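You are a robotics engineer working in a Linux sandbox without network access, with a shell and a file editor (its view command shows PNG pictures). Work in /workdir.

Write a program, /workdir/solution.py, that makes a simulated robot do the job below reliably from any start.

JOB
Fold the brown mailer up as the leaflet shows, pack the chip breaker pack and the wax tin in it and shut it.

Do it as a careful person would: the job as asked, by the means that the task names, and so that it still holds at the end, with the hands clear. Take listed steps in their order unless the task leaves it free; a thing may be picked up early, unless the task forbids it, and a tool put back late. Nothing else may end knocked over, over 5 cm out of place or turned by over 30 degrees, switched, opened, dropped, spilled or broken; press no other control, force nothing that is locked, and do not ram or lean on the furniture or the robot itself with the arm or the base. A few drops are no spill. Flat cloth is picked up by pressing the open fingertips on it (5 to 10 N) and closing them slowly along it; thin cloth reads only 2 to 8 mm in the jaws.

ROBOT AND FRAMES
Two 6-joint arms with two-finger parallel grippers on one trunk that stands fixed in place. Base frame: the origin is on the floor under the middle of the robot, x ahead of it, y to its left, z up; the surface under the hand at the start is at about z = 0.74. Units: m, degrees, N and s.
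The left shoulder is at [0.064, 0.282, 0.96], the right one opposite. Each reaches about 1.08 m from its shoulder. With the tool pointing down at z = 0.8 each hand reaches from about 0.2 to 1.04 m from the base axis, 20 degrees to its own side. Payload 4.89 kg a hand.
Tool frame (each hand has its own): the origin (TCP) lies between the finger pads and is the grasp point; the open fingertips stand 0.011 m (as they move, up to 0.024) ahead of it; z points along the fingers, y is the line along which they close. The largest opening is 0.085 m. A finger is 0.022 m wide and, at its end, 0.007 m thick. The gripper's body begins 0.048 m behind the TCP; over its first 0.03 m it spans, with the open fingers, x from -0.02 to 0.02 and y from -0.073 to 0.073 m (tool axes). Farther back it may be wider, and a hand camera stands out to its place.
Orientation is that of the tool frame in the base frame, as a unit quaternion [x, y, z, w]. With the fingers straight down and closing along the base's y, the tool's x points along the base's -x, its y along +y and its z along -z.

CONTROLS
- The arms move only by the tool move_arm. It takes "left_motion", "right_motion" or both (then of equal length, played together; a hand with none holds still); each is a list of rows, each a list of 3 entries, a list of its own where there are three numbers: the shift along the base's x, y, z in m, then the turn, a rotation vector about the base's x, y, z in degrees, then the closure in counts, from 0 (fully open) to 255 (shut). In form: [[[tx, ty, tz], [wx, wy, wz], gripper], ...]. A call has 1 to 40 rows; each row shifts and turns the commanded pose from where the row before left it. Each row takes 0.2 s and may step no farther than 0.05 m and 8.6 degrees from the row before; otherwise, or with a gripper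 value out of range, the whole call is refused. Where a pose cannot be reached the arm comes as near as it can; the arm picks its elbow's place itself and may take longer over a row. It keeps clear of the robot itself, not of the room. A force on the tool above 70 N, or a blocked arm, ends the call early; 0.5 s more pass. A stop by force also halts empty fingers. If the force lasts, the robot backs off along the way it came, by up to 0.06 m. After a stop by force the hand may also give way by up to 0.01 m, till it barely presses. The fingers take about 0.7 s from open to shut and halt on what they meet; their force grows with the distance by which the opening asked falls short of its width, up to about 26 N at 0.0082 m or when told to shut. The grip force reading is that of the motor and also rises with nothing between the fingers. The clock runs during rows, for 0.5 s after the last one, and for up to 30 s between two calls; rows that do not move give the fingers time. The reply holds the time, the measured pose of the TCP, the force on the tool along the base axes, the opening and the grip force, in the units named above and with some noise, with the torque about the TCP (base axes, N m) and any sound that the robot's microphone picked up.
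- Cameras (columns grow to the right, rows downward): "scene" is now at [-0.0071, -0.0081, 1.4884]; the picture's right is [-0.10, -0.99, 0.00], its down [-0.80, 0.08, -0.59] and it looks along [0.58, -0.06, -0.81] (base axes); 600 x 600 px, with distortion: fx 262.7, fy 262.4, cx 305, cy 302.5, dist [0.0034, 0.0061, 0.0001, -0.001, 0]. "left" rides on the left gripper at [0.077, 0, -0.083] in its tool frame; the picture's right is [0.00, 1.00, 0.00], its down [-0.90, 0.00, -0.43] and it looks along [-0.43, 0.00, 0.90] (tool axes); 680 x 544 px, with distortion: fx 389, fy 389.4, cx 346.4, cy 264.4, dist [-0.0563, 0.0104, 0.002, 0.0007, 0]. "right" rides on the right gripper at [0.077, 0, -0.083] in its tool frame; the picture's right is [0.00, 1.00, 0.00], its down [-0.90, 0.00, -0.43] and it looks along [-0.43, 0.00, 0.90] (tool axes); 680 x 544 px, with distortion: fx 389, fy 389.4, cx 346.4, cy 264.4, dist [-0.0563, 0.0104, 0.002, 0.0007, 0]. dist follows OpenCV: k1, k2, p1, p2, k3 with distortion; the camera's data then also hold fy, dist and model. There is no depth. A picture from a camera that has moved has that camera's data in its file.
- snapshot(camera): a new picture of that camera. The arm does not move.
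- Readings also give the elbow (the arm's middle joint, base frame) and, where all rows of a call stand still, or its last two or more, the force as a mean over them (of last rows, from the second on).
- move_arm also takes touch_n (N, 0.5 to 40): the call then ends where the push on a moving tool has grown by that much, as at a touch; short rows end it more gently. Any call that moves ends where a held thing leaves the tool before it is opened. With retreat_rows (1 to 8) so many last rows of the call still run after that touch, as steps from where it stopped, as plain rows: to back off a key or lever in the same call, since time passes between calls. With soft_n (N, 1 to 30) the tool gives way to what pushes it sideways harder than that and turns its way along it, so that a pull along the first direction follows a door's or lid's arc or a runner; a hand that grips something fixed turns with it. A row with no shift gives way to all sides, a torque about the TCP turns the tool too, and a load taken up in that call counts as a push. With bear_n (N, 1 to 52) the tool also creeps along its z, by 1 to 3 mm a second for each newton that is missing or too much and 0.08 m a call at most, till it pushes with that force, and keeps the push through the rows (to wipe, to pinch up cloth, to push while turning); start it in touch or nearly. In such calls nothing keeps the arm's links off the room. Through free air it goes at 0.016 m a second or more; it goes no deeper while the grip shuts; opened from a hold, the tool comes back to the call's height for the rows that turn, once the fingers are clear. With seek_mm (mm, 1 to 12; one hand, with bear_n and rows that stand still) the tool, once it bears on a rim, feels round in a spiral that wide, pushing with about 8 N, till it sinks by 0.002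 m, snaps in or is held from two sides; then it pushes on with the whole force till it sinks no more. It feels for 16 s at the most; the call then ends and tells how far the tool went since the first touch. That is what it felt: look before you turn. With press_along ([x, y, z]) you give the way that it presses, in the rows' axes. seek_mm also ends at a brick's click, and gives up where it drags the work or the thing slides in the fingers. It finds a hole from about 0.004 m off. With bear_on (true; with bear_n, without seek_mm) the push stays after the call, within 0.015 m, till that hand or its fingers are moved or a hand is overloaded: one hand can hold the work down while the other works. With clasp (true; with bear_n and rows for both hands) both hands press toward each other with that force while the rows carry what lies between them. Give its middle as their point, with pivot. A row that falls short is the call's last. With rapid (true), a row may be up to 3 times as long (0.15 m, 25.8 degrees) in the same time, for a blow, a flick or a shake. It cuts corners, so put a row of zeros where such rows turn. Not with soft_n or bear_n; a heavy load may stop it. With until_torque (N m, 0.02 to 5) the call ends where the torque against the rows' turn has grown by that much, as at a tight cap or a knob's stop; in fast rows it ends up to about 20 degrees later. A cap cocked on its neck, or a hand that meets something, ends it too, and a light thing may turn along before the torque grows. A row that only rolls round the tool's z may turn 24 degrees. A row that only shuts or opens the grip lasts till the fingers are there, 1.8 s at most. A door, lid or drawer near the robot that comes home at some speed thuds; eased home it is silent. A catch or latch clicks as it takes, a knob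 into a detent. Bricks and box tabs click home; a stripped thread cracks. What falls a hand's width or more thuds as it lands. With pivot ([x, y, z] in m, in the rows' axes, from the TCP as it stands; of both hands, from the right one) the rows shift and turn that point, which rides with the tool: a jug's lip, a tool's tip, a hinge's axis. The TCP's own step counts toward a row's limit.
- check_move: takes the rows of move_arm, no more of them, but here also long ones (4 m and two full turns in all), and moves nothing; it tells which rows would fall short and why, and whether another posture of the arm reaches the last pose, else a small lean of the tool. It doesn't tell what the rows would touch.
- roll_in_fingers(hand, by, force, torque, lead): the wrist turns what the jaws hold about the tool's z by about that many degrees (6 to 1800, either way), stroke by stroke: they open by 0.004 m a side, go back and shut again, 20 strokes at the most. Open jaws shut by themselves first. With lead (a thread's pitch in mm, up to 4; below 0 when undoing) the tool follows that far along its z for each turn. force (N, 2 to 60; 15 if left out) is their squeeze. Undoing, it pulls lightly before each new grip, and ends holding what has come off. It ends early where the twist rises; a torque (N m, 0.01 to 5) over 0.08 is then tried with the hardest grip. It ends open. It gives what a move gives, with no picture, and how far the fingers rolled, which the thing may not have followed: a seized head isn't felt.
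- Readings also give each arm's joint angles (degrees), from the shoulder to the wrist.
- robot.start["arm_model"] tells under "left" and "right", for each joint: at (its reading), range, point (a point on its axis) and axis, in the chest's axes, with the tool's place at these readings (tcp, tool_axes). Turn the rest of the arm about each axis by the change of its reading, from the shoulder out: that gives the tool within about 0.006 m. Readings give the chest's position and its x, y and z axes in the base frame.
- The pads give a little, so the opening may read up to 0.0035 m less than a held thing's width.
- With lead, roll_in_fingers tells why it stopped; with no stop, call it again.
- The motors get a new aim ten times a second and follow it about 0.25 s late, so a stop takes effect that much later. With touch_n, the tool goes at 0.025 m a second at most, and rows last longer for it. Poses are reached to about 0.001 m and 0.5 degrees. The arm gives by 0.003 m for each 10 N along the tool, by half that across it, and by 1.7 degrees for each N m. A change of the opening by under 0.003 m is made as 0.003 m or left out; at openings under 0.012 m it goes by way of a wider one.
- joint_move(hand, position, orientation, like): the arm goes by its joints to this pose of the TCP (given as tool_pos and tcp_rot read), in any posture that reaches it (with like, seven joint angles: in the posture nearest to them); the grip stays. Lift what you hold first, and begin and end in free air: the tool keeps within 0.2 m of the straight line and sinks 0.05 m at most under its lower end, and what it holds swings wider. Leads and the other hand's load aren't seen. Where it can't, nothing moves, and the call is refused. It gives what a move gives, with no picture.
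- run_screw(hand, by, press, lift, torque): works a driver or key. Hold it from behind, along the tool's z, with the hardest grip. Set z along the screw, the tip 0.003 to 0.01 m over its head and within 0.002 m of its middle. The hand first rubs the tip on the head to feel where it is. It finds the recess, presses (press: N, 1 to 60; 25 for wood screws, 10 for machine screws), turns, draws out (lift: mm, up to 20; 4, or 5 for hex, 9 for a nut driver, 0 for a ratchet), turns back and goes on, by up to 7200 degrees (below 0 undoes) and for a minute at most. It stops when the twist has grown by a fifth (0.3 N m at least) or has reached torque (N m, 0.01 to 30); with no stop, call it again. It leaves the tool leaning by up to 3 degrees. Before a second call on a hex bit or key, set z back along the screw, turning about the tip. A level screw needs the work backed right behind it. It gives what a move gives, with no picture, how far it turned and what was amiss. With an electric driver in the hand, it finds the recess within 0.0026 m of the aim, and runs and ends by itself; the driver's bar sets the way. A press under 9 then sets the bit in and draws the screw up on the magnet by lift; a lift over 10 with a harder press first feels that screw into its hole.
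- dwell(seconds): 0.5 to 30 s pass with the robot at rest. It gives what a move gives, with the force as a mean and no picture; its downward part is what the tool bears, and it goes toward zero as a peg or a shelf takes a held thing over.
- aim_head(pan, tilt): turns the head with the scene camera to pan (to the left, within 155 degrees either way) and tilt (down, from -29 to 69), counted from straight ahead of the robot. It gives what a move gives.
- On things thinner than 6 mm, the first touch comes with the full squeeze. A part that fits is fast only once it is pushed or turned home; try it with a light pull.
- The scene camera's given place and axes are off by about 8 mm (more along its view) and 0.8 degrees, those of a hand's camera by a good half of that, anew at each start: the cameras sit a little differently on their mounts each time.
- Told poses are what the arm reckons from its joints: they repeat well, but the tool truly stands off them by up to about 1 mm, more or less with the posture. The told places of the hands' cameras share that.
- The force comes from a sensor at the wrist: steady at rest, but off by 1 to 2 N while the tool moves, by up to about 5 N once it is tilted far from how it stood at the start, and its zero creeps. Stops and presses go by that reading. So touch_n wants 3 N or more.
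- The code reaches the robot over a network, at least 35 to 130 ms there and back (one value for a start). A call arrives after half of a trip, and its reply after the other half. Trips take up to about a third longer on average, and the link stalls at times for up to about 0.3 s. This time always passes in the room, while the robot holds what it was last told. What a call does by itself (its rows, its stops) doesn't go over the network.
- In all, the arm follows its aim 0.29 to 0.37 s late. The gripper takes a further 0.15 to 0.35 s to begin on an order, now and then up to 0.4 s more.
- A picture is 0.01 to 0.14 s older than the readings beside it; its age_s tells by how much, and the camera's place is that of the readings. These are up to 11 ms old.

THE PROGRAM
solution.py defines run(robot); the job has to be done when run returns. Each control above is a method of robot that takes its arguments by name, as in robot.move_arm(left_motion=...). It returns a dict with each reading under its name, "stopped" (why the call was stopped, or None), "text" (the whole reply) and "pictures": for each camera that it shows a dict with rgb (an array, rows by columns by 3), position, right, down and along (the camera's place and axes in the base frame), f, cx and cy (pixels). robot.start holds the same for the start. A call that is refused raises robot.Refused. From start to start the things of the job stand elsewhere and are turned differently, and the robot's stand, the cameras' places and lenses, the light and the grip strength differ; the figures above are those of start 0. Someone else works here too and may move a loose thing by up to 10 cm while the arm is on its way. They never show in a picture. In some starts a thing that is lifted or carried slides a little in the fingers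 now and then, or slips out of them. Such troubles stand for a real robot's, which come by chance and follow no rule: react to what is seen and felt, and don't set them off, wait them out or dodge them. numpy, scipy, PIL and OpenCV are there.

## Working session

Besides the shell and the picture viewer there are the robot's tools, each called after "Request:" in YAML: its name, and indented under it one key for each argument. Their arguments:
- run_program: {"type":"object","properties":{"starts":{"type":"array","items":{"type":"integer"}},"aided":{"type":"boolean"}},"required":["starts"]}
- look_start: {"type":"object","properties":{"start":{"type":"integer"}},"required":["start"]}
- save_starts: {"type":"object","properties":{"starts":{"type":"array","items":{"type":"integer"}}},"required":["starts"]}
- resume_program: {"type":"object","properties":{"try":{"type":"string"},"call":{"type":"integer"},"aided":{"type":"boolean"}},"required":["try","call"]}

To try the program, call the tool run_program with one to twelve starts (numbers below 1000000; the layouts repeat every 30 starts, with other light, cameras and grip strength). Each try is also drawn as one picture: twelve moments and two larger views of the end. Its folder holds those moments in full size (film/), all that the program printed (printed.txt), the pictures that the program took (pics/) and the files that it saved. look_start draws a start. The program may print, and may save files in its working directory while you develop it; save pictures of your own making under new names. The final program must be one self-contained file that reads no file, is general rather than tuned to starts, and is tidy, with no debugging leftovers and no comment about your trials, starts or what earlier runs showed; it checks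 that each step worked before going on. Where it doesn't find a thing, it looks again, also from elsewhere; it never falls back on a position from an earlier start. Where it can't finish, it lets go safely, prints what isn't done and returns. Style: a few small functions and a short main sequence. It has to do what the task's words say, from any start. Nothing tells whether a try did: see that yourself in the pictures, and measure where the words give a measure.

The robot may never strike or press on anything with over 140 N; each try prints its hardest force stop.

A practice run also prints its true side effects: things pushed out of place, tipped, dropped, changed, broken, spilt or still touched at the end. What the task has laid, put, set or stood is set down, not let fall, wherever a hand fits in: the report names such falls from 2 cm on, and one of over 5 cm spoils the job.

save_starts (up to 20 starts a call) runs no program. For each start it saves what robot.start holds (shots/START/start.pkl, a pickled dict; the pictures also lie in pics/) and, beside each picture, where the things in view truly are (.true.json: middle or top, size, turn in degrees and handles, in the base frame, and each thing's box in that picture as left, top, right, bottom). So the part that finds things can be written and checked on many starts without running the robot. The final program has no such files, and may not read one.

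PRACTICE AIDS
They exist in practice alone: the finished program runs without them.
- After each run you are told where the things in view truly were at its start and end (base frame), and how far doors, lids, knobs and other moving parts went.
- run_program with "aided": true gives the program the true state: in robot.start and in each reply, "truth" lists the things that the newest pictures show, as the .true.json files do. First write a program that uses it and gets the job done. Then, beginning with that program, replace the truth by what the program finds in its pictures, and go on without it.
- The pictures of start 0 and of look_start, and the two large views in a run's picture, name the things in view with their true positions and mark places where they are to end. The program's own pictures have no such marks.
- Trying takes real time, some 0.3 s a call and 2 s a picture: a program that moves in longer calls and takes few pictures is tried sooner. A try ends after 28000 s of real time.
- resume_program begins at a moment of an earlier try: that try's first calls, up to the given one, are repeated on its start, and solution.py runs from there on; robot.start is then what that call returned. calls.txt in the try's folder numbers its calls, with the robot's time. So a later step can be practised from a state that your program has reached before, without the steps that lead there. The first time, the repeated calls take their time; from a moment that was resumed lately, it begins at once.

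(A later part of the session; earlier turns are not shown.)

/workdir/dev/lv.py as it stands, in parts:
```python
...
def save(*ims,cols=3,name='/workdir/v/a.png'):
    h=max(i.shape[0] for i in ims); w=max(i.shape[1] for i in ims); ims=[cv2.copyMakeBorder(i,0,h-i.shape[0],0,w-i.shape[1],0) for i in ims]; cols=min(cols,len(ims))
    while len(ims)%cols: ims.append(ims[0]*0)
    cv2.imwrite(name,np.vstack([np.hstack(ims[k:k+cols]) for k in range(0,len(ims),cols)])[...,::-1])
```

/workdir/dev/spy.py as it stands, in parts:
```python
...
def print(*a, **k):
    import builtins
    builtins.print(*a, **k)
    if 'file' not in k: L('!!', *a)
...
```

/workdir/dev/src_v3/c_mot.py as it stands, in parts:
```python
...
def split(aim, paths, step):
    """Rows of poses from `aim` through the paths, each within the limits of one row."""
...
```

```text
truly, at the end (base frame, m): brown mailer middle [0.425, 0.023, 0.741], turned -92.0 degrees; chip breaker pack middle [0.426, 0.021, 0.751], turned -92.0 degrees; brown mailer inside top [0.429, 0.023, 0.743], turned -92.0 degrees; wax tin middle [0.427, 0.026, 0.767], turned 38.0 degrees; brown mailer right wall top middle [0.421, -0.072, 0.8], turned to 92.5 degrees (shut 90.0, open 0.0); brown mailer left wall top middle [0.428, 0.118, 0.801], turned to 90.2 degrees (shut 90.0, open 0.0); brown mailer right outer wall middle [0.421, -0.075, 0.771], turned to 89.5 degrees (shut 90.0, open 0.0); brown mailer right lid wing middle [0.423, -0.061, 0.777], turned to 97.9 degrees (shut 90.0, open 0.0); brown mailer left outer wall middle [0.428, 0.122, 0.771], turned to 89.5 degrees (shut 90.0, open 0.0); brown mailer right inner wall middle [0.421, -0.068, 0.771], turned to 86.8 degrees (shut 90.0, open 0.0); brown mailer left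 lid wing middle [0.428, 0.107, 0.777], turned to 98.6 degrees (shut 90.0, open 0.0); brown mailer right back ear middle [0.451, -0.073, 0.769], turned to 89.5 degrees (shut 90.0, open 0.0); brown mailer left inner wall middle [0.428, 0.115, 0.772], turned to 89.1 degrees (shut 90.0, open 0.0); brown mailer right front ear middle [0.391, -0.071, 0.77], turned to 89.5 degrees (shut 90.0, open 0.0); brown mailer left front ear middle [0.397, 0.119, 0.77], turned to 89.5 degrees (shut 90.0, open 0.0); brown mailer lid middle [0.425, 0.023, 0.798], turned to 91.3 degrees (shut 90.0, open 0.0)
truly, parts that move: brown mailer left lid wing turns from 90 (shut) to 0 (open) degrees: 0 at the start, 0 to 165.9 on the way, 98.6 at the end; brown mailer left back ear turns from 90 (shut) to 0 (open) degrees: 0 at the start, -1 to 156 on the way, 89.5 at the end; brown mailer right lid wing turns from 90 (shut) to 0 (open) degrees: 0 at the start, -1 to 164.8 on the way, 97.9 at the end; brown mailer left inner wall turns from 90 (shut) to 0 (open) degrees: 0 at the start, 0 to 109.1 on the way, 89.1 at the end; brown mailer left wall top turns from 90 (shut) to 0 (open) degrees: 0 at the start, 0 to 97.8 on the way, 90.2 at the end; brown mailer left outer wall turns from 90 (shut) to 0 (open) degrees: -0 at the start, -0.1 to 90.5 on the way, 89.5 at the end; brown mailer tuck flap turns from 90 (shut) to 0 (open) degrees: -0 at the start, -0.5 to 111.3 on the way, 88.2 at the end; brown mailer lid turns from 90 (shut) to 0 (open) degrees: -0 at the start, -7.3 to 91.3 on the way, 91.3 at the end
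pack_tin: the wax tin has been moved
The mailer is folded, packed and shut.

start 6018: the program ran to its end; ended at 892 s after 409 calls; force stops 1, the hardest at 70 N; side effects: none; picture: runs/058_start6018/film.png
truly, at the start (base frame, m): brown mailer middle [0.344, 0.088, 0.741], turned -52.0 degrees; chip breaker pack middle [0.548, 0.366, 0.748], turned 17.0 degrees; brown mailer inside top [0.348, 0.09, 0.743], turned -52.0 degrees; wax tin middle [0.484, -0.181, 0.748], turned 163.0 degrees; brown mailer tuck flap middle [0.538, 0.236, 0.741], turned to -0.0 degrees (shut 90.0, open 0.0); short lattice strip middle [0.453, 0.507, 0.75], turned -2.0 degrees; short lattice strip middle [0.457, 0.553, 0.75], turned -1.0 degrees; brown mailer left lid wing middle [0.41, 0.275, 0.741], turned to 0.0 degrees (shut 90.0, open 0.0); brown mailer right inner wall middle [0.462, -0.066, 0.741], turned to 0.0 degrees (shut 90.0, open 0.0); brown mailer lid middle [0.476, 0.188, 0.741], turned to -0.0 degrees (shut 90.0, open 0.0); brown mailer right wall top middle [0.442, -0.04, 0.741], turned to 0.0 degrees (shut 90.0, open 0.0); short lattice strip middle [0.461, 0.599, 0.75], turned 0.0 degrees; mailer leaflet middle [0.755, 0.072, 0.873], turned -90.0 degrees; brown mailer right back ear middle [0.482, 0.044, 0.741], turned to 0.0 degrees (shut 90.0, open 0.0); brown mailer right outer wall middle [0.422, -0.014, 0.741], turned to -0.0 degrees (shut 90.0, open 0.0); brown mailer right lid wing middle [0.542, 0.103, 0.741], turned to 0.0 degrees (shut 90.0, open 0.0)
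truly, at the end (base frame, m): brown mailer middle [0.413, 0.042, 0.741], turned -98.0 degrees; chip breaker pack middle [0.412, 0.04, 0.751], turned -97.0 degrees; brown mailer inside top [0.417, 0.042, 0.743], turned -98.0 degrees; wax tin middle [0.419, 0.046, 0.767], turned 163.0 degrees; brown mailer right wall top middle [0.4, -0.052, 0.8], turned to 92.4 degrees (shut 90.0, open 0.0); brown mailer left wall top middle [0.426, 0.137, 0.8], turned to 91.1 degrees (shut 90.0, open 0.0); brown mailer right outer wall middle [0.399, -0.055, 0.771], turned to 89.5 degrees (shut 90.0, open 0.0); brown mailer left outer wall middle [0.427, 0.14, 0.771], turned to 89.5 degrees (shut 90.0, open 0.0); brown mailer right lid wing middle [0.402, -0.041, 0.777], turned to 97.8 degrees (shut 90.0, open 0.0); brown mailer left lid wing middle [0.425, 0.125, 0.777], turned to 98.0 degrees (shut 90.0, open 0.0); brown mailer left inner wall middle [0.426, 0.133, 0.771], turned to 88.2 degrees (shut 90.0, open 0.0); brown mailer right inner wall middle [0.4, -0.048, 0.771], turned to 86.9 degrees (shut 90.0, open 0.0); brown mailer right back ear middle [0.429, -0.056, 0.769], turned to 89.5 degrees (shut 90.0, open 0.0); brown mailer right front ear middle [0.37, -0.048, 0.77], turned to 89.5 degrees (shut 90.0, open 0.0); brown mailer lid middle [0.413, 0.042, 0.798], turned to 91.1 degrees (shut 90.0, open 0.0); brown mailer back wall middle [0.466, 0.035, 0.771], turned to 91.2 degrees (shut 90.0, open 0.0)
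truly, parts that move: brown mailer tuck flap turns from 90 (shut) to 0 (open) degrees: -0 at the start, -0 to 113 on the way, 88.5 at the end; brown mailer left lid wing turns from 90 (shut) to 0 (open) degrees: 0 at the start, 0 to 165 on the way, 98 at the end; brown mailer right inner wall turns from 90 (shut) to 0 (open) degrees: 0 at the start, -0.1 to 119.2 on the way, 86.9 at the end; brown mailer lid turns from 90 (shut) to 0 (open) degrees: -0 at the start, -6.8 to 91.1 on the way, 91.1 at the end; brown mailer right wall top turns from 90 (shut) to 0 (open) degrees: 0 at the start, 0 to 95.8 on the way, 92.4 at the end; brown mailer right back ear turns from 90 (shut) to 0 (open) degrees: 0 at the start, -1.2 to 154.1 on the way, 89.5 at the end; brown mailer right outer wall turns from 90 (shut) to 0 (open) degrees: -0 at the start, -0.1 to 90.5 on the way, 89.5 at the end; brown mailer right lid wing turns from 90 (shut) to 0 (open) degrees: 0 at the start, -0.9 to 164.9 on the way, 97.8 at the end
The mailer is folded, packed and shut.

start 6020: the program ran to its end; ended at 862 s after 385 calls; force stops 0; side effects: none; picture: runs/058_start6020/film.png
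truly, at the start (base frame, m): brown mailer middle [0.343, -0.016, 0.741], turned -102.0 degrees; chip breaker pack middle [0.471, 0.347, 0.748], turned -25.0 degrees; brown mailer inside top [0.347, -0.017, 0.743], turned -102.0 degrees; wax tin middle [0.53, -0.223, 0.748], turned -172.0 degrees; short lattice strip middle [0.453, 0.457, 0.75], turned -2.0 degrees; brown mailer right lid wing middle [0.483, -0.157, 0.741], turned to 0.0 degrees (shut 90.0, open 0.0); ball of twine middle [0.805, -0.31, 0.775], turned -90.0 degrees; short lattice strip middle [0.457, 0.503, 0.75], turned -1.0 degrees; brown mailer tuck flap middle [0.582, -0.067, 0.741], turned to -0.0 degrees (shut 90.0, open 0.0); short lattice strip middle [0.461, 0.549, 0.75], turned 0.0 degrees; brown mailer right back ear middle [0.399, -0.149, 0.741], turned to 0.0 degrees (shut 90.0, open 0.0); brown mailer lid middle [0.505, -0.05, 0.741], turned to -0.0 degrees (shut 90.0, open 0.0); mailer leaflet middle [0.76, 0.09, 0.873], turned -96.0 degrees; brown mailer left inner wall middle [0.383, 0.173, 0.741], turned to 0.0 degrees (shut 90.0, open 0.0); short lattice strip middle [0.465, 0.595, 0.75], turned 1.0 degrees; brown mailer left wall top middle [0.377, 0.141, 0.741], turned to 0.0 degrees (shut 90.0, open 0.0)
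truly, at the end (base frame, m): brown mailer middle [0.404, -0.014, 0.741], turned -95.0 degrees; chip breaker pack middle [0.406, -0.015, 0.751], turned -95.0 degrees; brown mailer inside top [0.408, -0.014, 0.743], turned -95.0 degrees; wax tin middle [0.407, -0.012, 0.767], turned -172.0 degrees; brown mailer right wall top middle [0.396, -0.109, 0.8], turned to 92.4 degrees (shut 90.0, open 0.0); brown mailer left wall top middle [0.412, 0.081, 0.801], turned to 89.4 degrees (shut 90.0, open 0.0); brown mailer right outer wall middle [0.396, -0.112, 0.771], turned to 89.5 degrees (shut 90.0, open 0.0); brown mailer right lid wing middle [0.398, -0.099, 0.777], turned to 95.9 degrees (shut 90.0, open 0.0); brown mailer left outer wall middle [0.413, 0.084, 0.771], turned to 89.5 degrees (shut 90.0, open 0.0); brown mailer left lid wing middle [0.412, 0.07, 0.777], turned to 97.2 degrees (shut 90.0, open 0.0); brown mailer right inner wall middle [0.397, -0.105, 0.771], turned to 86.9 degrees (shut 90.0, open 0.0); brown mailer left inner wall middle [0.412, 0.077, 0.772], turned to 89.9 degrees (shut 90.0, open 0.0); brown mailer right back ear middle [0.426, -0.111, 0.769], turned to 89.5 degrees (shut 90.0, open 0.0); brown mailer right front ear middle [0.366, -0.106, 0.77], turned to 89.5 degrees (shut 90.0, open 0.0); brown mailer lid middle [0.405, -0.014, 0.799], turned to 90.9 degrees (shut 90.0, open 0.0); brown mailer back wall middle [0.457, -0.019, 0.771], turned to 91.2 degrees (shut 90.0, open 0.0)
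truly, parts that move: brown mailer right lid wing turns from 90 (shut) to 0 (open) degrees: 0 at the start, -1.2 to 162.1 on the way, 95.9 at the end; brown mailer tuck flap turns from 90 (shut) to 0 (open) degrees: -0 at the start, -0.2 to 104 on the way, 88.7 at the end; brown mailer right back ear turns from 90 (shut) to 0 (open) degrees: 0 at the start, -1.2 to 152.5 on the way, 89.5 at the end; brown mailer lid turns from 90 (shut) to 0 (open) degrees: -0 at the start, -6.9 to 90.9 on the way, 90.9 at the end; brown mailer left inner wall turns from 90 (shut) to 0 (open) degrees: 0 at the start, 0 to 114.5 on the way, 89.9 at the end; brown mailer left wall top turns from 90 (shut) to 0 (open) degrees: 0 at the start, -0.1 to 98 on the way, 89.4 at the end; brown mailer right inner wall turns from 90 (shut) to 0 (open) degrees: 0 at the start, -0.1 to 119.3 on the way, 86.9 at the end; brown mailer right wall top turns from 90 (shut) to 0 (open) degrees: 0 at the start, 0 to 94.9 on the way, 92.4 at the end
The mailer is folded, packed and shut.

start 6022: the program ran to its end; ended at 940 s after 411 calls; force stops 0; side effects: none; picture: runs/058_start6022/film.png
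truly, at the start (base frame, m): brown mailer middle [0.439, -0.073, 0.741], turned -102.0 degrees; chip breaker pack middle [0.605, 0.189, 0.748], turned 127.0 degrees; brown mailer inside top [0.443, -0.074, 0.743], turned -102.0 degrees; wax tin middle [0.683, -0.298, 0.748], turned -57.0 degrees; short lattice strip middle [0.553, 0.407, 0.75], turned -2.0 degrees; brown mailer right lid wing middle [0.58, -0.213, 0.741], turned to 0.0 degrees (shut 90.0, open 0.0); brown mailer left inner wall middle [0.478, 0.116, 0.741], turned to 0.0 degrees (shut 90.0, open 0.0); brown mailer right back ear middle [0.496, -0.206, 0.741], turned to 0.0 degrees (shut 90.0, open 0.0); short lattice strip middle [0.557, 0.453, 0.75], turned -1.0 degrees; brown mailer left wall top middle [0.472, 0.084, 0.741], turned to 0.0 degrees (shut 90.0, open 0.0); brown mailer right inner wall middle [0.401, -0.263, 0.741], turned to 0.0 degrees (shut 90.0, open 0.0); brown mailer left back ear middle [0.544, 0.026, 0.741], turned to 0.0 degrees (shut 90.0, open 0.0); brown mailer left lid wing middle [0.624, 0.0, 0.741], turned to 0.0 degrees (shut 90.0, open 0.0); brown mailer right wall top middle [0.407, -0.231, 0.741], turned to 0.0 degrees (shut 90.0, open 0.0); brown mailer left outer wall middle [0.465, 0.052, 0.741], turned to -0.0 degrees (shut 90.0, open 0.0); mailer leaflet middle [0.859, -0.009, 0.873], turned -92.0 degrees
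truly, at the end (base frame, m): brown mailer middle [0.469, -0.108, 0.741], turned -88.0 degrees; chip breaker pack middle [0.47, -0.111, 0.751], turned 92.0 degrees; brown mailer inside top [0.473, -0.108, 0.743], turned -88.0 degrees; wax tin middle [0.473, -0.108, 0.767], turned -57.0 degrees; brown mailer right wall top middle [0.473, -0.203, 0.8], turned to 93.1 degrees (shut 90.0, open 0.0); brown mailer left wall top middle [0.465, -0.013, 0.801], turned to 89.5 degrees (shut 90.0, open 0.0); brown mailer right outer wall middle [0.473, -0.207, 0.771], turned to 89.5 degrees (shut 90.0, open 0.0); brown mailer right lid wing middle [0.473, -0.192, 0.777], turned to 98.5 degrees (shut 90.0, open 0.0); brown mailer left outer wall middle [0.465, -0.01, 0.771], turned to 89.5 degrees (shut 90.0, open 0.0); brown mailer left lid wing middle [0.467, -0.024, 0.777], turned to 97.6 degrees (shut 90.0, open 0.0); brown mailer right inner wall middle [0.473, -0.2, 0.771], turned to 86.2 degrees (shut 90.0, open 0.0); brown mailer right back ear middle [0.503, -0.202, 0.769], turned to 89.5 degrees (shut 90.0, open 0.0); brown mailer left inner wall middle [0.466, -0.017, 0.772], turned to 89.8 degrees (shut 90.0, open 0.0); brown mailer right front ear middle [0.442, -0.205, 0.77], turned to 89.5 degrees (shut 90.0, open 0.0); brown mailer left front ear middle [0.435, -0.015, 0.77], turned to 89.6 degrees (shut 90.0, open 0.0); brown mailer lid middle [0.47, -0.108, 0.798], turned to 91.2 degrees (shut 90.0, open 0.0)
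truly, parts that move: brown mailer right lid wing turns from 90 (shut) to 0 (open) degrees: 0 at the start, -1.4 to 165.8 on the way, 98.5 at the end; brown mailer left inner wall turns from 90 (shut) to 0 (open) degrees: 0 at the start, 0 to 110.5 on the way, 89.8 at the end; brown mailer right back ear turns from 90 (shut) to 0 (open) degrees: 0 at the start, -1.1 to 153.4 on the way, 89.5 at the end; brown mailer left wall top turns from 90 (shut) to 0 (open) degrees: 0 at the start, 0 to 97.5 on the way, 89.5 at the end; brown mailer right inner wall turns from 90 (shut) to 0 (open) degrees: 0 at the start, 0 to 111.3 on the way, 86.2 at the end; brown mailer left back ear turns from 90 (shut) to 0 (open) degrees: 0 at the start, -1.1 to 152.8 on the way, 89.5 at the end; brown mailer left lid wing turns from 90 (shut) to 0 (open) degrees: 0 at the start, 0 to 164.3 on the way, 97.6 at the end; brown mailer right wall top turns from 90 (shut) to 0 (open) degrees: 0 at the start, 0 to 98.9 on the way, 93.1 at the end
break_back_crease: the edge slipped off the fingers
The mailer is folded, packed and shut.

start 6025: the program ran to its end; ended at 898 s after 402 calls; force stops 0; side effects: none; picture: runs/058_start6025/film.png
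truly, at the start (base frame, m): brown mailer middle [0.373, -0.03, 0.741], turned -105.0 degrees; chip breaker pack middle [0.53, 0.284, 0.748], turned 101.0 degrees; brown mailer inside top [0.377, -0.031, 0.743], turned -105.0 degrees; wax tin middle [0.567, -0.305, 0.748], turned 107.0 degrees; brown mailer left back ear middle [0.483, 0.064, 0.741], turned to 0.0 degrees (shut 90.0, open 0.0); brown mailer left inner wall middle [0.423, 0.157, 0.741], turned to 0.0 degrees (shut 90.0, open 0.0); brown mailer left lid wing middle [0.561, 0.032, 0.741], turned to 0.0 degrees (shut 90.0, open 0.0); brown mailer left wall top middle [0.415, 0.126, 0.741], turned to 0.0 degrees (shut 90.0, open 0.0); brown mailer left outer wall middle [0.406, 0.094, 0.741], turned to -0.0 degrees (shut 90.0, open 0.0); brown mailer left front ear middle [0.324, 0.106, 0.741], turned to -0.0 degrees (shut 90.0, open 0.0); ball of twine middle [0.855, -0.36, 0.775], turned -90.0 degrees; brown mailer back wall middle [0.454, -0.051, 0.741], turned to -0.0 degrees (shut 90.0, open 0.0); mailer leaflet middle [0.8, 0.013, 0.873], turned -94.0 degrees; brown mailer lid middle [0.533, -0.073, 0.741], turned to -0.0 degrees (shut 90.0, open 0.0); short lattice strip middle [0.503, 0.407, 0.75], turned -2.0 degrees; brown mailer tuck flap middle [0.608, -0.093, 0.741], turned to -0.0 degrees (shut 90.0, open 0.0)
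truly, at the end (base frame, m): brown mailer middle [0.431, -0.038, 0.741], turned -93.0 degrees; chip breaker pack middle [0.43, -0.042, 0.751], turned 85.0 degrees; brown mailer inside top [0.435, -0.038, 0.743], turned -93.0 degrees; wax tin middle [0.436, -0.037, 0.767], turned 108.0 degrees; brown mailer right wall top middle [0.426, -0.133, 0.8], turned to 92.5 degrees (shut 90.0, open 0.0); brown mailer left wall top middle [0.437, 0.057, 0.801], turned to 88.5 degrees (shut 90.0, open 0.0); brown mailer right outer wall middle [0.425, -0.137, 0.771], turned to 89.5 degrees (shut 90.0, open 0.0); brown mailer right lid wing middle [0.427, -0.122, 0.777], turned to 98.1 degrees (shut 90.0, open 0.0); brown mailer left outer wall middle [0.437, 0.06, 0.771], turned to 89.5 degrees (shut 90.0, open 0.0); brown mailer left lid wing middle [0.437, 0.046, 0.777], turned to 96.6 degrees (shut 90.0, open 0.0); brown mailer right inner wall middle [0.426, -0.129, 0.771], turned to 86.8 degrees (shut 90.0, open 0.0); brown mailer left inner wall middle [0.437, 0.053, 0.772], turned to 90.8 degrees (shut 90.0, open 0.0); brown mailer right back ear middle [0.455, -0.135, 0.769], turned to 89.5 degrees (shut 90.0, open 0.0); brown mailer right front ear middle [0.395, -0.131, 0.77], turned to 89.5 degrees (shut 90.0, open 0.0); brown mailer lid middle [0.432, -0.038, 0.798], turned to 91.1 degrees (shut 90.0, open 0.0); brown mailer back wall middle [0.485, -0.041, 0.771], turned to 91.2 degrees (shut 90.0, open 0.0)
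truly, parts that move: brown mailer left back ear turns from 90 (shut) to 0 (open) degrees: 0 at the start, -1.3 to 153 on the way, 89.5 at the end; brown mailer left inner wall turns from 90 (shut) to 0 (open) degrees: 0 at the start, 0 to 115.2 on the way, 90.8 at the end; brown mailer left lid wing turns from 90 (shut) to 0 (open) degrees: 0 at the start, 0 to 163.2 on the way, 96.6 at the end; brown mailer left wall top turns from 90 (shut) to 0 (open) degrees: 0 at the start, 0 to 91.6 on the way, 88.5 at the end; brown mailer left outer wall turns from 90 (shut) to 0 (open) degrees: -0 at the start, -0.2 to 90.5 on the way, 89.5 at the end; brown mailer left front ear turns from 90 (shut) to 0 (open) degrees: -0 at the start, -0.1 to 157.8 on the way, 89.5 at the end; brown mailer back wall turns from 90 (shut) to 0 (open) degrees: -0 at the start, -0 to 135.3 on the way, 91.2 at the end; brown mailer lid turns from 90 (shut) to 0 (open) degrees: -0 at the start, -6.4 to 91.1 on the way, 91.1 at the end
The mailer is folded, packed and shut.

start 6027: the program ran to its end; ended at 897 s after 409 calls; force stops 0; side effects: none; picture: runs/058_start6027/film.png
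truly, at the start (base frame, m): brown mailer middle [0.597, 0.062, 0.741], turned -108.0 degrees; chip breaker pack middle [0.895, 0.155, 0.748], turned 123.0 degrees; brown mailer inside top [0.601, 0.061, 0.743], turned -108.0 degrees; wax tin middle [0.423, -0.239, 0.748], turned 34.0 degrees; brown mailer right inner wall middle [0.539, -0.122, 0.741], turned to 0.0 degrees (shut 90.0, open 0.0); brown mailer right wall top middle [0.549, -0.091, 0.741], turned to 0.0 degrees (shut 90.0, open 0.0); brown mailer left inner wall middle [0.655, 0.246, 0.741], turned to 0.0 degrees (shut 90.0, open 0.0); brown mailer right back ear middle [0.64, -0.076, 0.741], turned to 0.0 degrees (shut 90.0, open 0.0); brown mailer right outer wall middle [0.559, -0.06, 0.741], turned to -0.0 degrees (shut 90.0, open 0.0); brown mailer left wall top middle [0.646, 0.216, 0.741], turned to 0.0 degrees (shut 90.0, open 0.0); brown mailer right lid wing middle [0.723, -0.091, 0.741], turned to 0.0 degrees (shut 90.0, open 0.0); brown mailer left outer wall middle [0.636, 0.184, 0.741], turned to -0.0 degrees (shut 90.0, open 0.0); walnut brace middle [0.887, 0.395, 0.75], turned -42.0 degrees; brown mailer left back ear middle [0.711, 0.151, 0.741], turned to 0.0 degrees (shut 90.0, open 0.0); brown mailer right front ear middle [0.483, -0.026, 0.741], turned to -0.0 degrees (shut 90.0, open 0.0); brown mailer left front ear middle [0.555, 0.2, 0.741], turned to -0.0 degrees (shut 90.0, open 0.0)
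truly, at the end (base frame, m): brown mailer middle [0.599, -0.037, 0.741], turned -95.0 degrees; chip breaker pack middle [0.598, -0.04, 0.751], turned 86.0 degrees; brown mailer inside top [0.603, -0.038, 0.743], turned -95.0 degrees; wax tin middle [0.603, -0.036, 0.767], turned 34.0 degrees; brown mailer right wall top middle [0.59, -0.132, 0.8], turned to 93.2 degrees (shut 90.0, open 0.0); brown mailer left wall top middle [0.608, 0.057, 0.801], turned to 88.5 degrees (shut 90.0, open 0.0); brown mailer right outer wall middle [0.59, -0.135, 0.771], turned to 89.5 degrees (shut 90.0, open 0.0); brown mailer right lid wing middle [0.592, -0.121, 0.777], turned to 97.7 degrees (shut 90.0, open 0.0); brown mailer left outer wall middle [0.608, 0.061, 0.771], turned to 89.5 degrees (shut 90.0, open 0.0); brown mailer left lid wing middle [0.607, 0.046, 0.777], turned to 98.4 degrees (shut 90.0, open 0.0); brown mailer right inner wall middle [0.59, -0.128, 0.771], turned to 86.1 degrees (shut 90.0, open 0.0); brown mailer left inner wall middle [0.608, 0.054, 0.772], turned to 90.8 degrees (shut 90.0, open 0.0); brown mailer right back ear middle [0.62, -0.135, 0.769], turned to 89.5 degrees (shut 90.0, open 0.0); brown mailer right front ear middle [0.56, -0.129, 0.77], turned to 89.5 degrees (shut 90.0, open 0.0); brown mailer lid middle [0.599, -0.037, 0.799], turned to 90.6 degrees (shut 90.0, open 0.0); brown mailer back wall middle [0.652, -0.042, 0.771], turned to 91.2 degrees (shut 90.0, open 0.0)
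truly, parts that move: brown mailer right inner wall turns from 90 (shut) to 0 (open) degrees: 0 at the start, 0 to 119.5 on the way, 86.1 at the end; brown mailer right wall top turns from 90 (shut) to 0 (open) degrees: 0 at the start, -0.1 to 96 on the way, 93.2 at the end; brown mailer left inner wall turns from 90 (shut) to 0 (open) degrees: 0 at the start, 0 to 112 on the way, 90.8 at the end; brown mailer right back ear turns from 90 (shut) to 0 (open) degrees: 0 at the start, -1.2 to 154.7 on the way, 89.5 at the end; brown mailer right outer wall turns from 90 (shut) to 0 (open) degrees: -0 at the start, -0.1 to 90.5 on the way, 89.5 at the end; brown mailer left wall top turns from 90 (shut) to 0 (open) degrees: 0 at the start, 0 to 96.7 on the way, 88.5 at the end; brown mailer right lid wing turns from 90 (shut) to 0 (open) degrees: 0 at the start, -1.2 to 164.5 on the way, 97.7 at the end; brown mailer left outer wall turns from 90 (shut) to 0 (open) degrees: -0 at the start, -0.1 to 90.5 on the way, 89.5 at the end
The mailer is folded, packed and shut.

start 6028: the program ran to its end; ended at 931 s after 424 calls; force stops 0; side effects: none; picture: runs/058_start6028/film.png
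truly, at the start (base frame, m): brown mailer middle [0.658, 0.009, 0.741], turned -98.0 degrees; chip breaker pack middle [0.833, 0.181, 0.748], turned -8.0 degrees; brown mailer inside top [0.662, 0.008, 0.743], turned -98.0 degrees; wax tin middle [0.428, -0.188, 0.748], turned -173.0 degrees; brown mailer left inner wall middle [0.686, 0.2, 0.741], turned to 0.0 degrees (shut 90.0, open 0.0); brown mailer left wall top middle [0.681, 0.168, 0.741], turned to 0.0 degrees (shut 90.0, open 0.0); brown mailer left front ear middle [0.594, 0.138, 0.741], turned to -0.0 degrees (shut 90.0, open 0.0); brown mailer left outer wall middle [0.676, 0.135, 0.741], turned to -0.0 degrees (shut 90.0, open 0.0); brown mailer left back ear middle [0.756, 0.115, 0.741], turned to 0.0 degrees (shut 90.0, open 0.0); brown mailer front wall middle [0.576, 0.02, 0.741], turned to 0.0 degrees (shut 90.0, open 0.0); brown mailer right inner wall middle [0.631, -0.183, 0.741], turned to 0.0 degrees (shut 90.0, open 0.0); walnut brace middle [0.887, 0.325, 0.75], turned -43.0 degrees; brown mailer right front ear middle [0.56, -0.097, 0.741], turned to -0.0 degrees (shut 90.0, open 0.0); brown mailer left lid wing middle [0.838, 0.093, 0.741], turned to 0.0 degrees (shut 90.0, open 0.0); brown mailer right wall top middle [0.636, -0.151, 0.741], turned to 0.0 degrees (shut 90.0, open 0.0); brown mailer right outer wall middle [0.64, -0.118, 0.741], turned to -0.0 degrees (shut 90.0, open 0.0)
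truly, at the end (base frame, m): brown mailer middle [0.631, -0.106, 0.741], turned -85.0 degrees; chip breaker pack middle [0.632, -0.112, 0.751], turned -85.0 degrees; brown mailer inside top [0.635, -0.106, 0.743], turned -85.0 degrees; wax tin middle [0.639, -0.105, 0.767], turned -173.0 degrees; brown mailer right wall top middle [0.64, -0.201, 0.8], turned to 92.0 degrees (shut 90.0, open 0.0); brown mailer left wall top middle [0.623, -0.011, 0.801], turned to 88.1 degrees (shut 90.0, open 0.0); mailer leaflet middle [0.86, -0.336, 0.873], turned -130.0 degrees; brown mailer right outer wall middle [0.64, -0.204, 0.771], turned to 89.5 degrees (shut 90.0, open 0.0); brown mailer right lid wing middle [0.639, -0.189, 0.778], turned to 99.8 degrees (shut 90.0, open 0.0); brown mailer left lid wing middle [0.624, -0.022, 0.778], turned to 97.2 degrees (shut 90.0, open 0.0); brown mailer left outer wall middle [0.622, -0.008, 0.771], turned to 89.5 degrees (shut 90.0, open 0.0); brown mailer left inner wall middle [0.623, -0.015, 0.772], turned to 91.2 degrees (shut 90.0, open 0.0); brown mailer right inner wall middle [0.639, -0.197, 0.771], turned to 87.3 degrees (shut 90.0, open 0.0); brown mailer right back ear middle [0.669, -0.198, 0.769], turned to 89.5 degrees (shut 90.0, open 0.0); brown mailer right front ear middle [0.609, -0.203, 0.77], turned to 89.5 degrees (shut 90.0, open 0.0); brown mailer lid middle [0.631, -0.106, 0.799], turned to 90.4 degrees (shut 90.0, open 0.0)
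truly, parts that move: brown mailer left inner wall turns from 90 (shut) to 0 (open) degrees: 0 at the start, 0 to 110.8 on the way, 91.2 at the end; brown mailer left wall top turns from 90 (shut) to 0 (open) degrees: 0 at the start, 0 to 92.7 on the way, 88.1 at the end; brown mailer left front ear turns from 90 (shut) to 0 (open) degrees: -0 at the start, -0.1 to 158.7 on the way, 91.1 at the end; brown mailer left outer wall turns from 90 (shut) to 0 (open) degrees: -0 at the start, -0.1 to 90.5 on the way, 89.5 at the end; brown mailer left back ear turns from 90 (shut) to 0 (open) degrees: 0 at the start, -1 to 154.1 on the way, 91.1 at the end; brown mailer front wall turns from 90 (shut) to 0 (open) degrees: 0 at the start, 0 to 133.5 on the way, 89.1 at the end; brown mailer right inner wall turns from 90 (shut) to 0 (open) degrees: 0 at the start, -0.1 to 116.6 on the way, 87.3 at the end; brown mailer right front ear turns from 90 (shut) to 0 (open) degrees: -0 at the start, -0.2 to 156.1 on the way, 89.5 at the end
The mailer is folded, packed and shut.
```

```bash
cd /workdir && cmp solution.py dev/final_v3.py && echo same && wc -l solution.py && ls -d runs/058_* && ls runs/058_*6018*/ && grep -n -i -E "stop|force" runs/058_*6018*/calls.txt | head -30; cat runs/058_*6018*/printed.txt | head -60
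```

```text
same
1343 solution.py
runs/058_start6001
runs/058_start6004
runs/058_start6005
runs/058_start6007
runs/058_start6010
runs/058_start6012
runs/058_start6018
runs/058_start6020
runs/058_start6022
runs/058_start6025
runs/058_start6027
runs/058_start6028
calls.txt
film
film.png
pics
printed.txt
solution.py
The mailer is folded, packed and shut.
```

```bash
cd /workdir && python3 - <<'E'
import glob
from PIL import Image, ImageDraw
ds=sorted(d for d in glob.glob('runs/058_*') if glob.glob(d+'/pics/*_right.png'))
W,H=453,363
m=Image.new('RGB',(W*4,H*3))
for i,d in enumerate(ds[:12]):
    p=sorted(glob.glob(d+'/pics/*_right.png'))[-1]
    im=Image.open(p).convert('RGB').resize((W,H))
    ImageDraw.Draw(im).text((5,5),d.split('/')[-1],fill=(255,0,0))
    m.paste(im,((i%4)*W,(i//4)*H))
m.save('dev/end058.png'); print(len(ds))
E
```

```text
12
```

View /workdir/dev/end058.png

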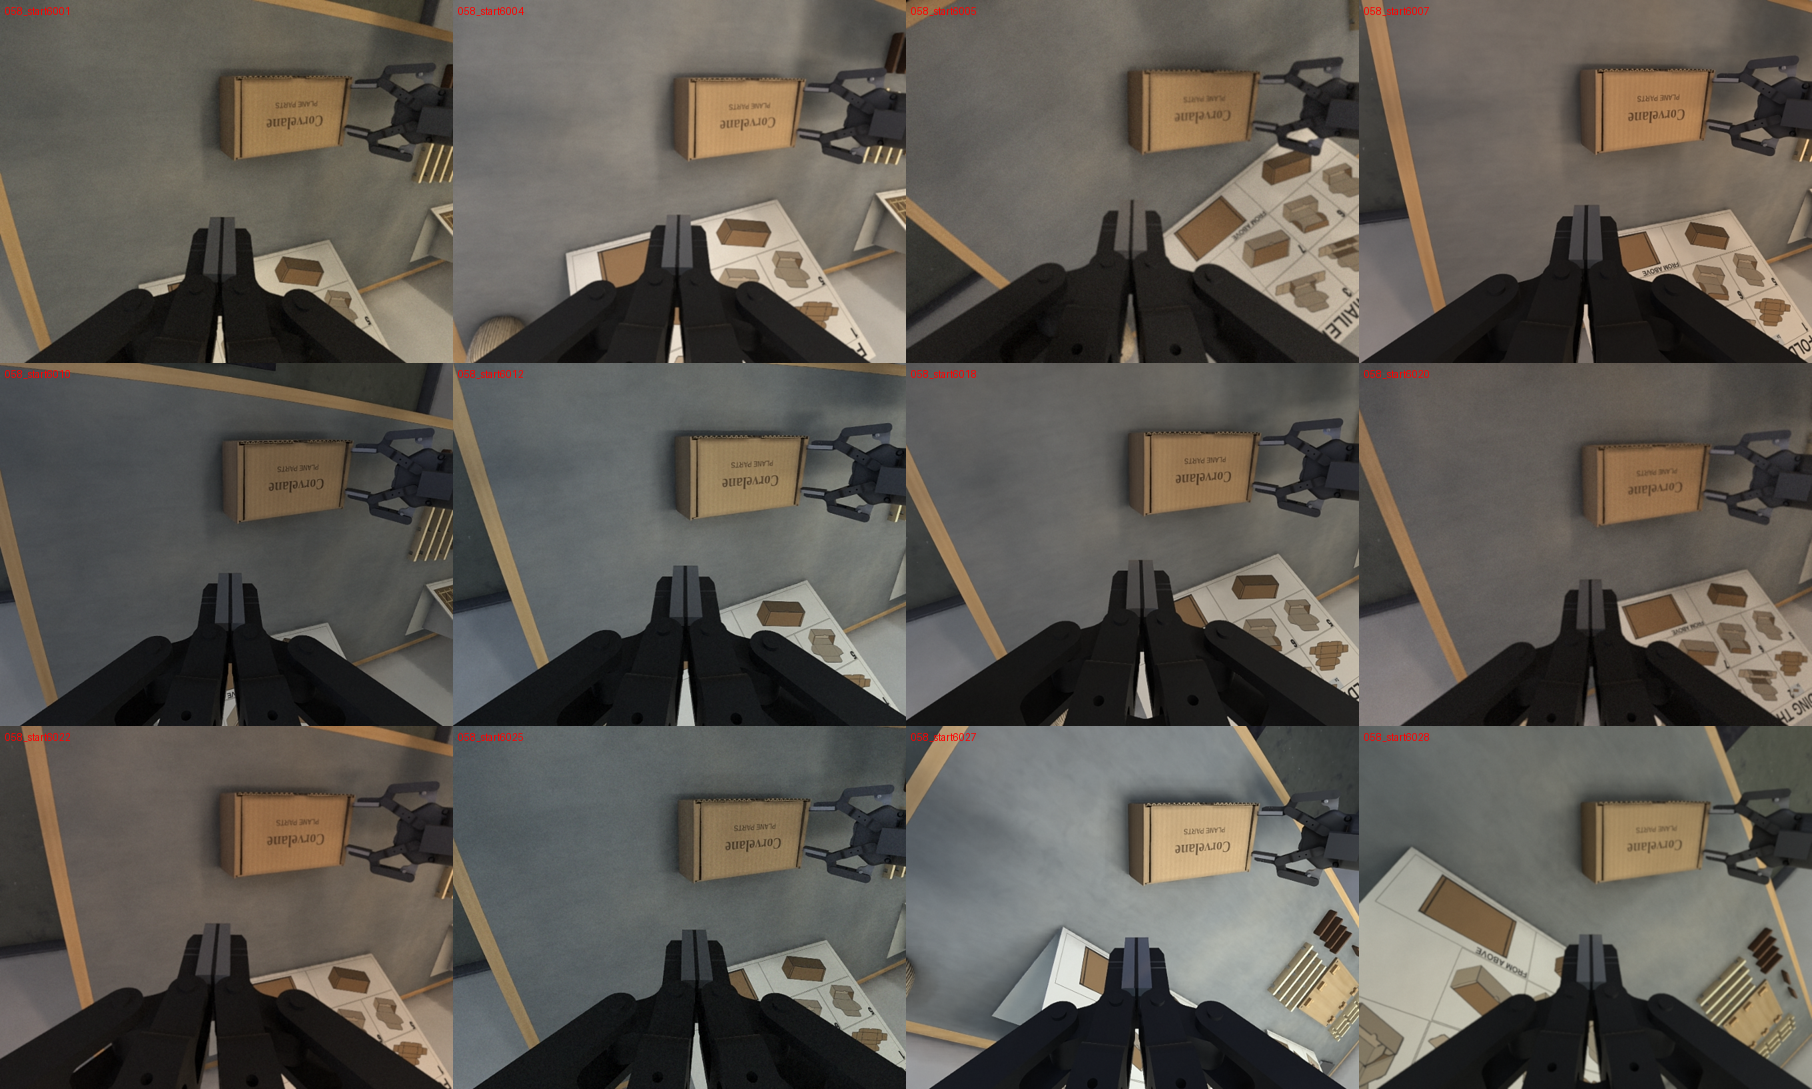

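View /workdir/runs/058_start6018/film.png

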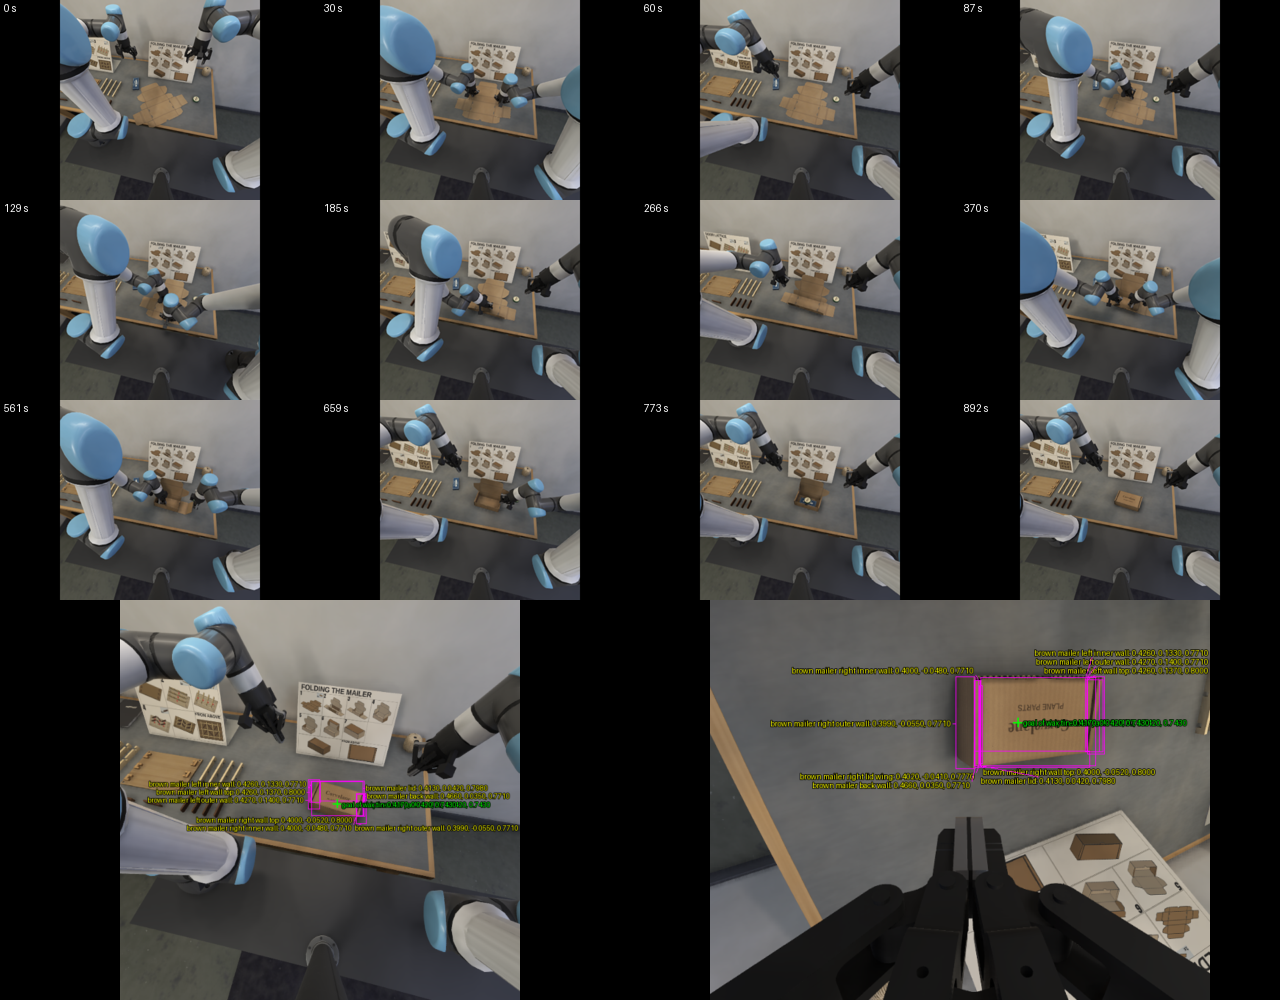

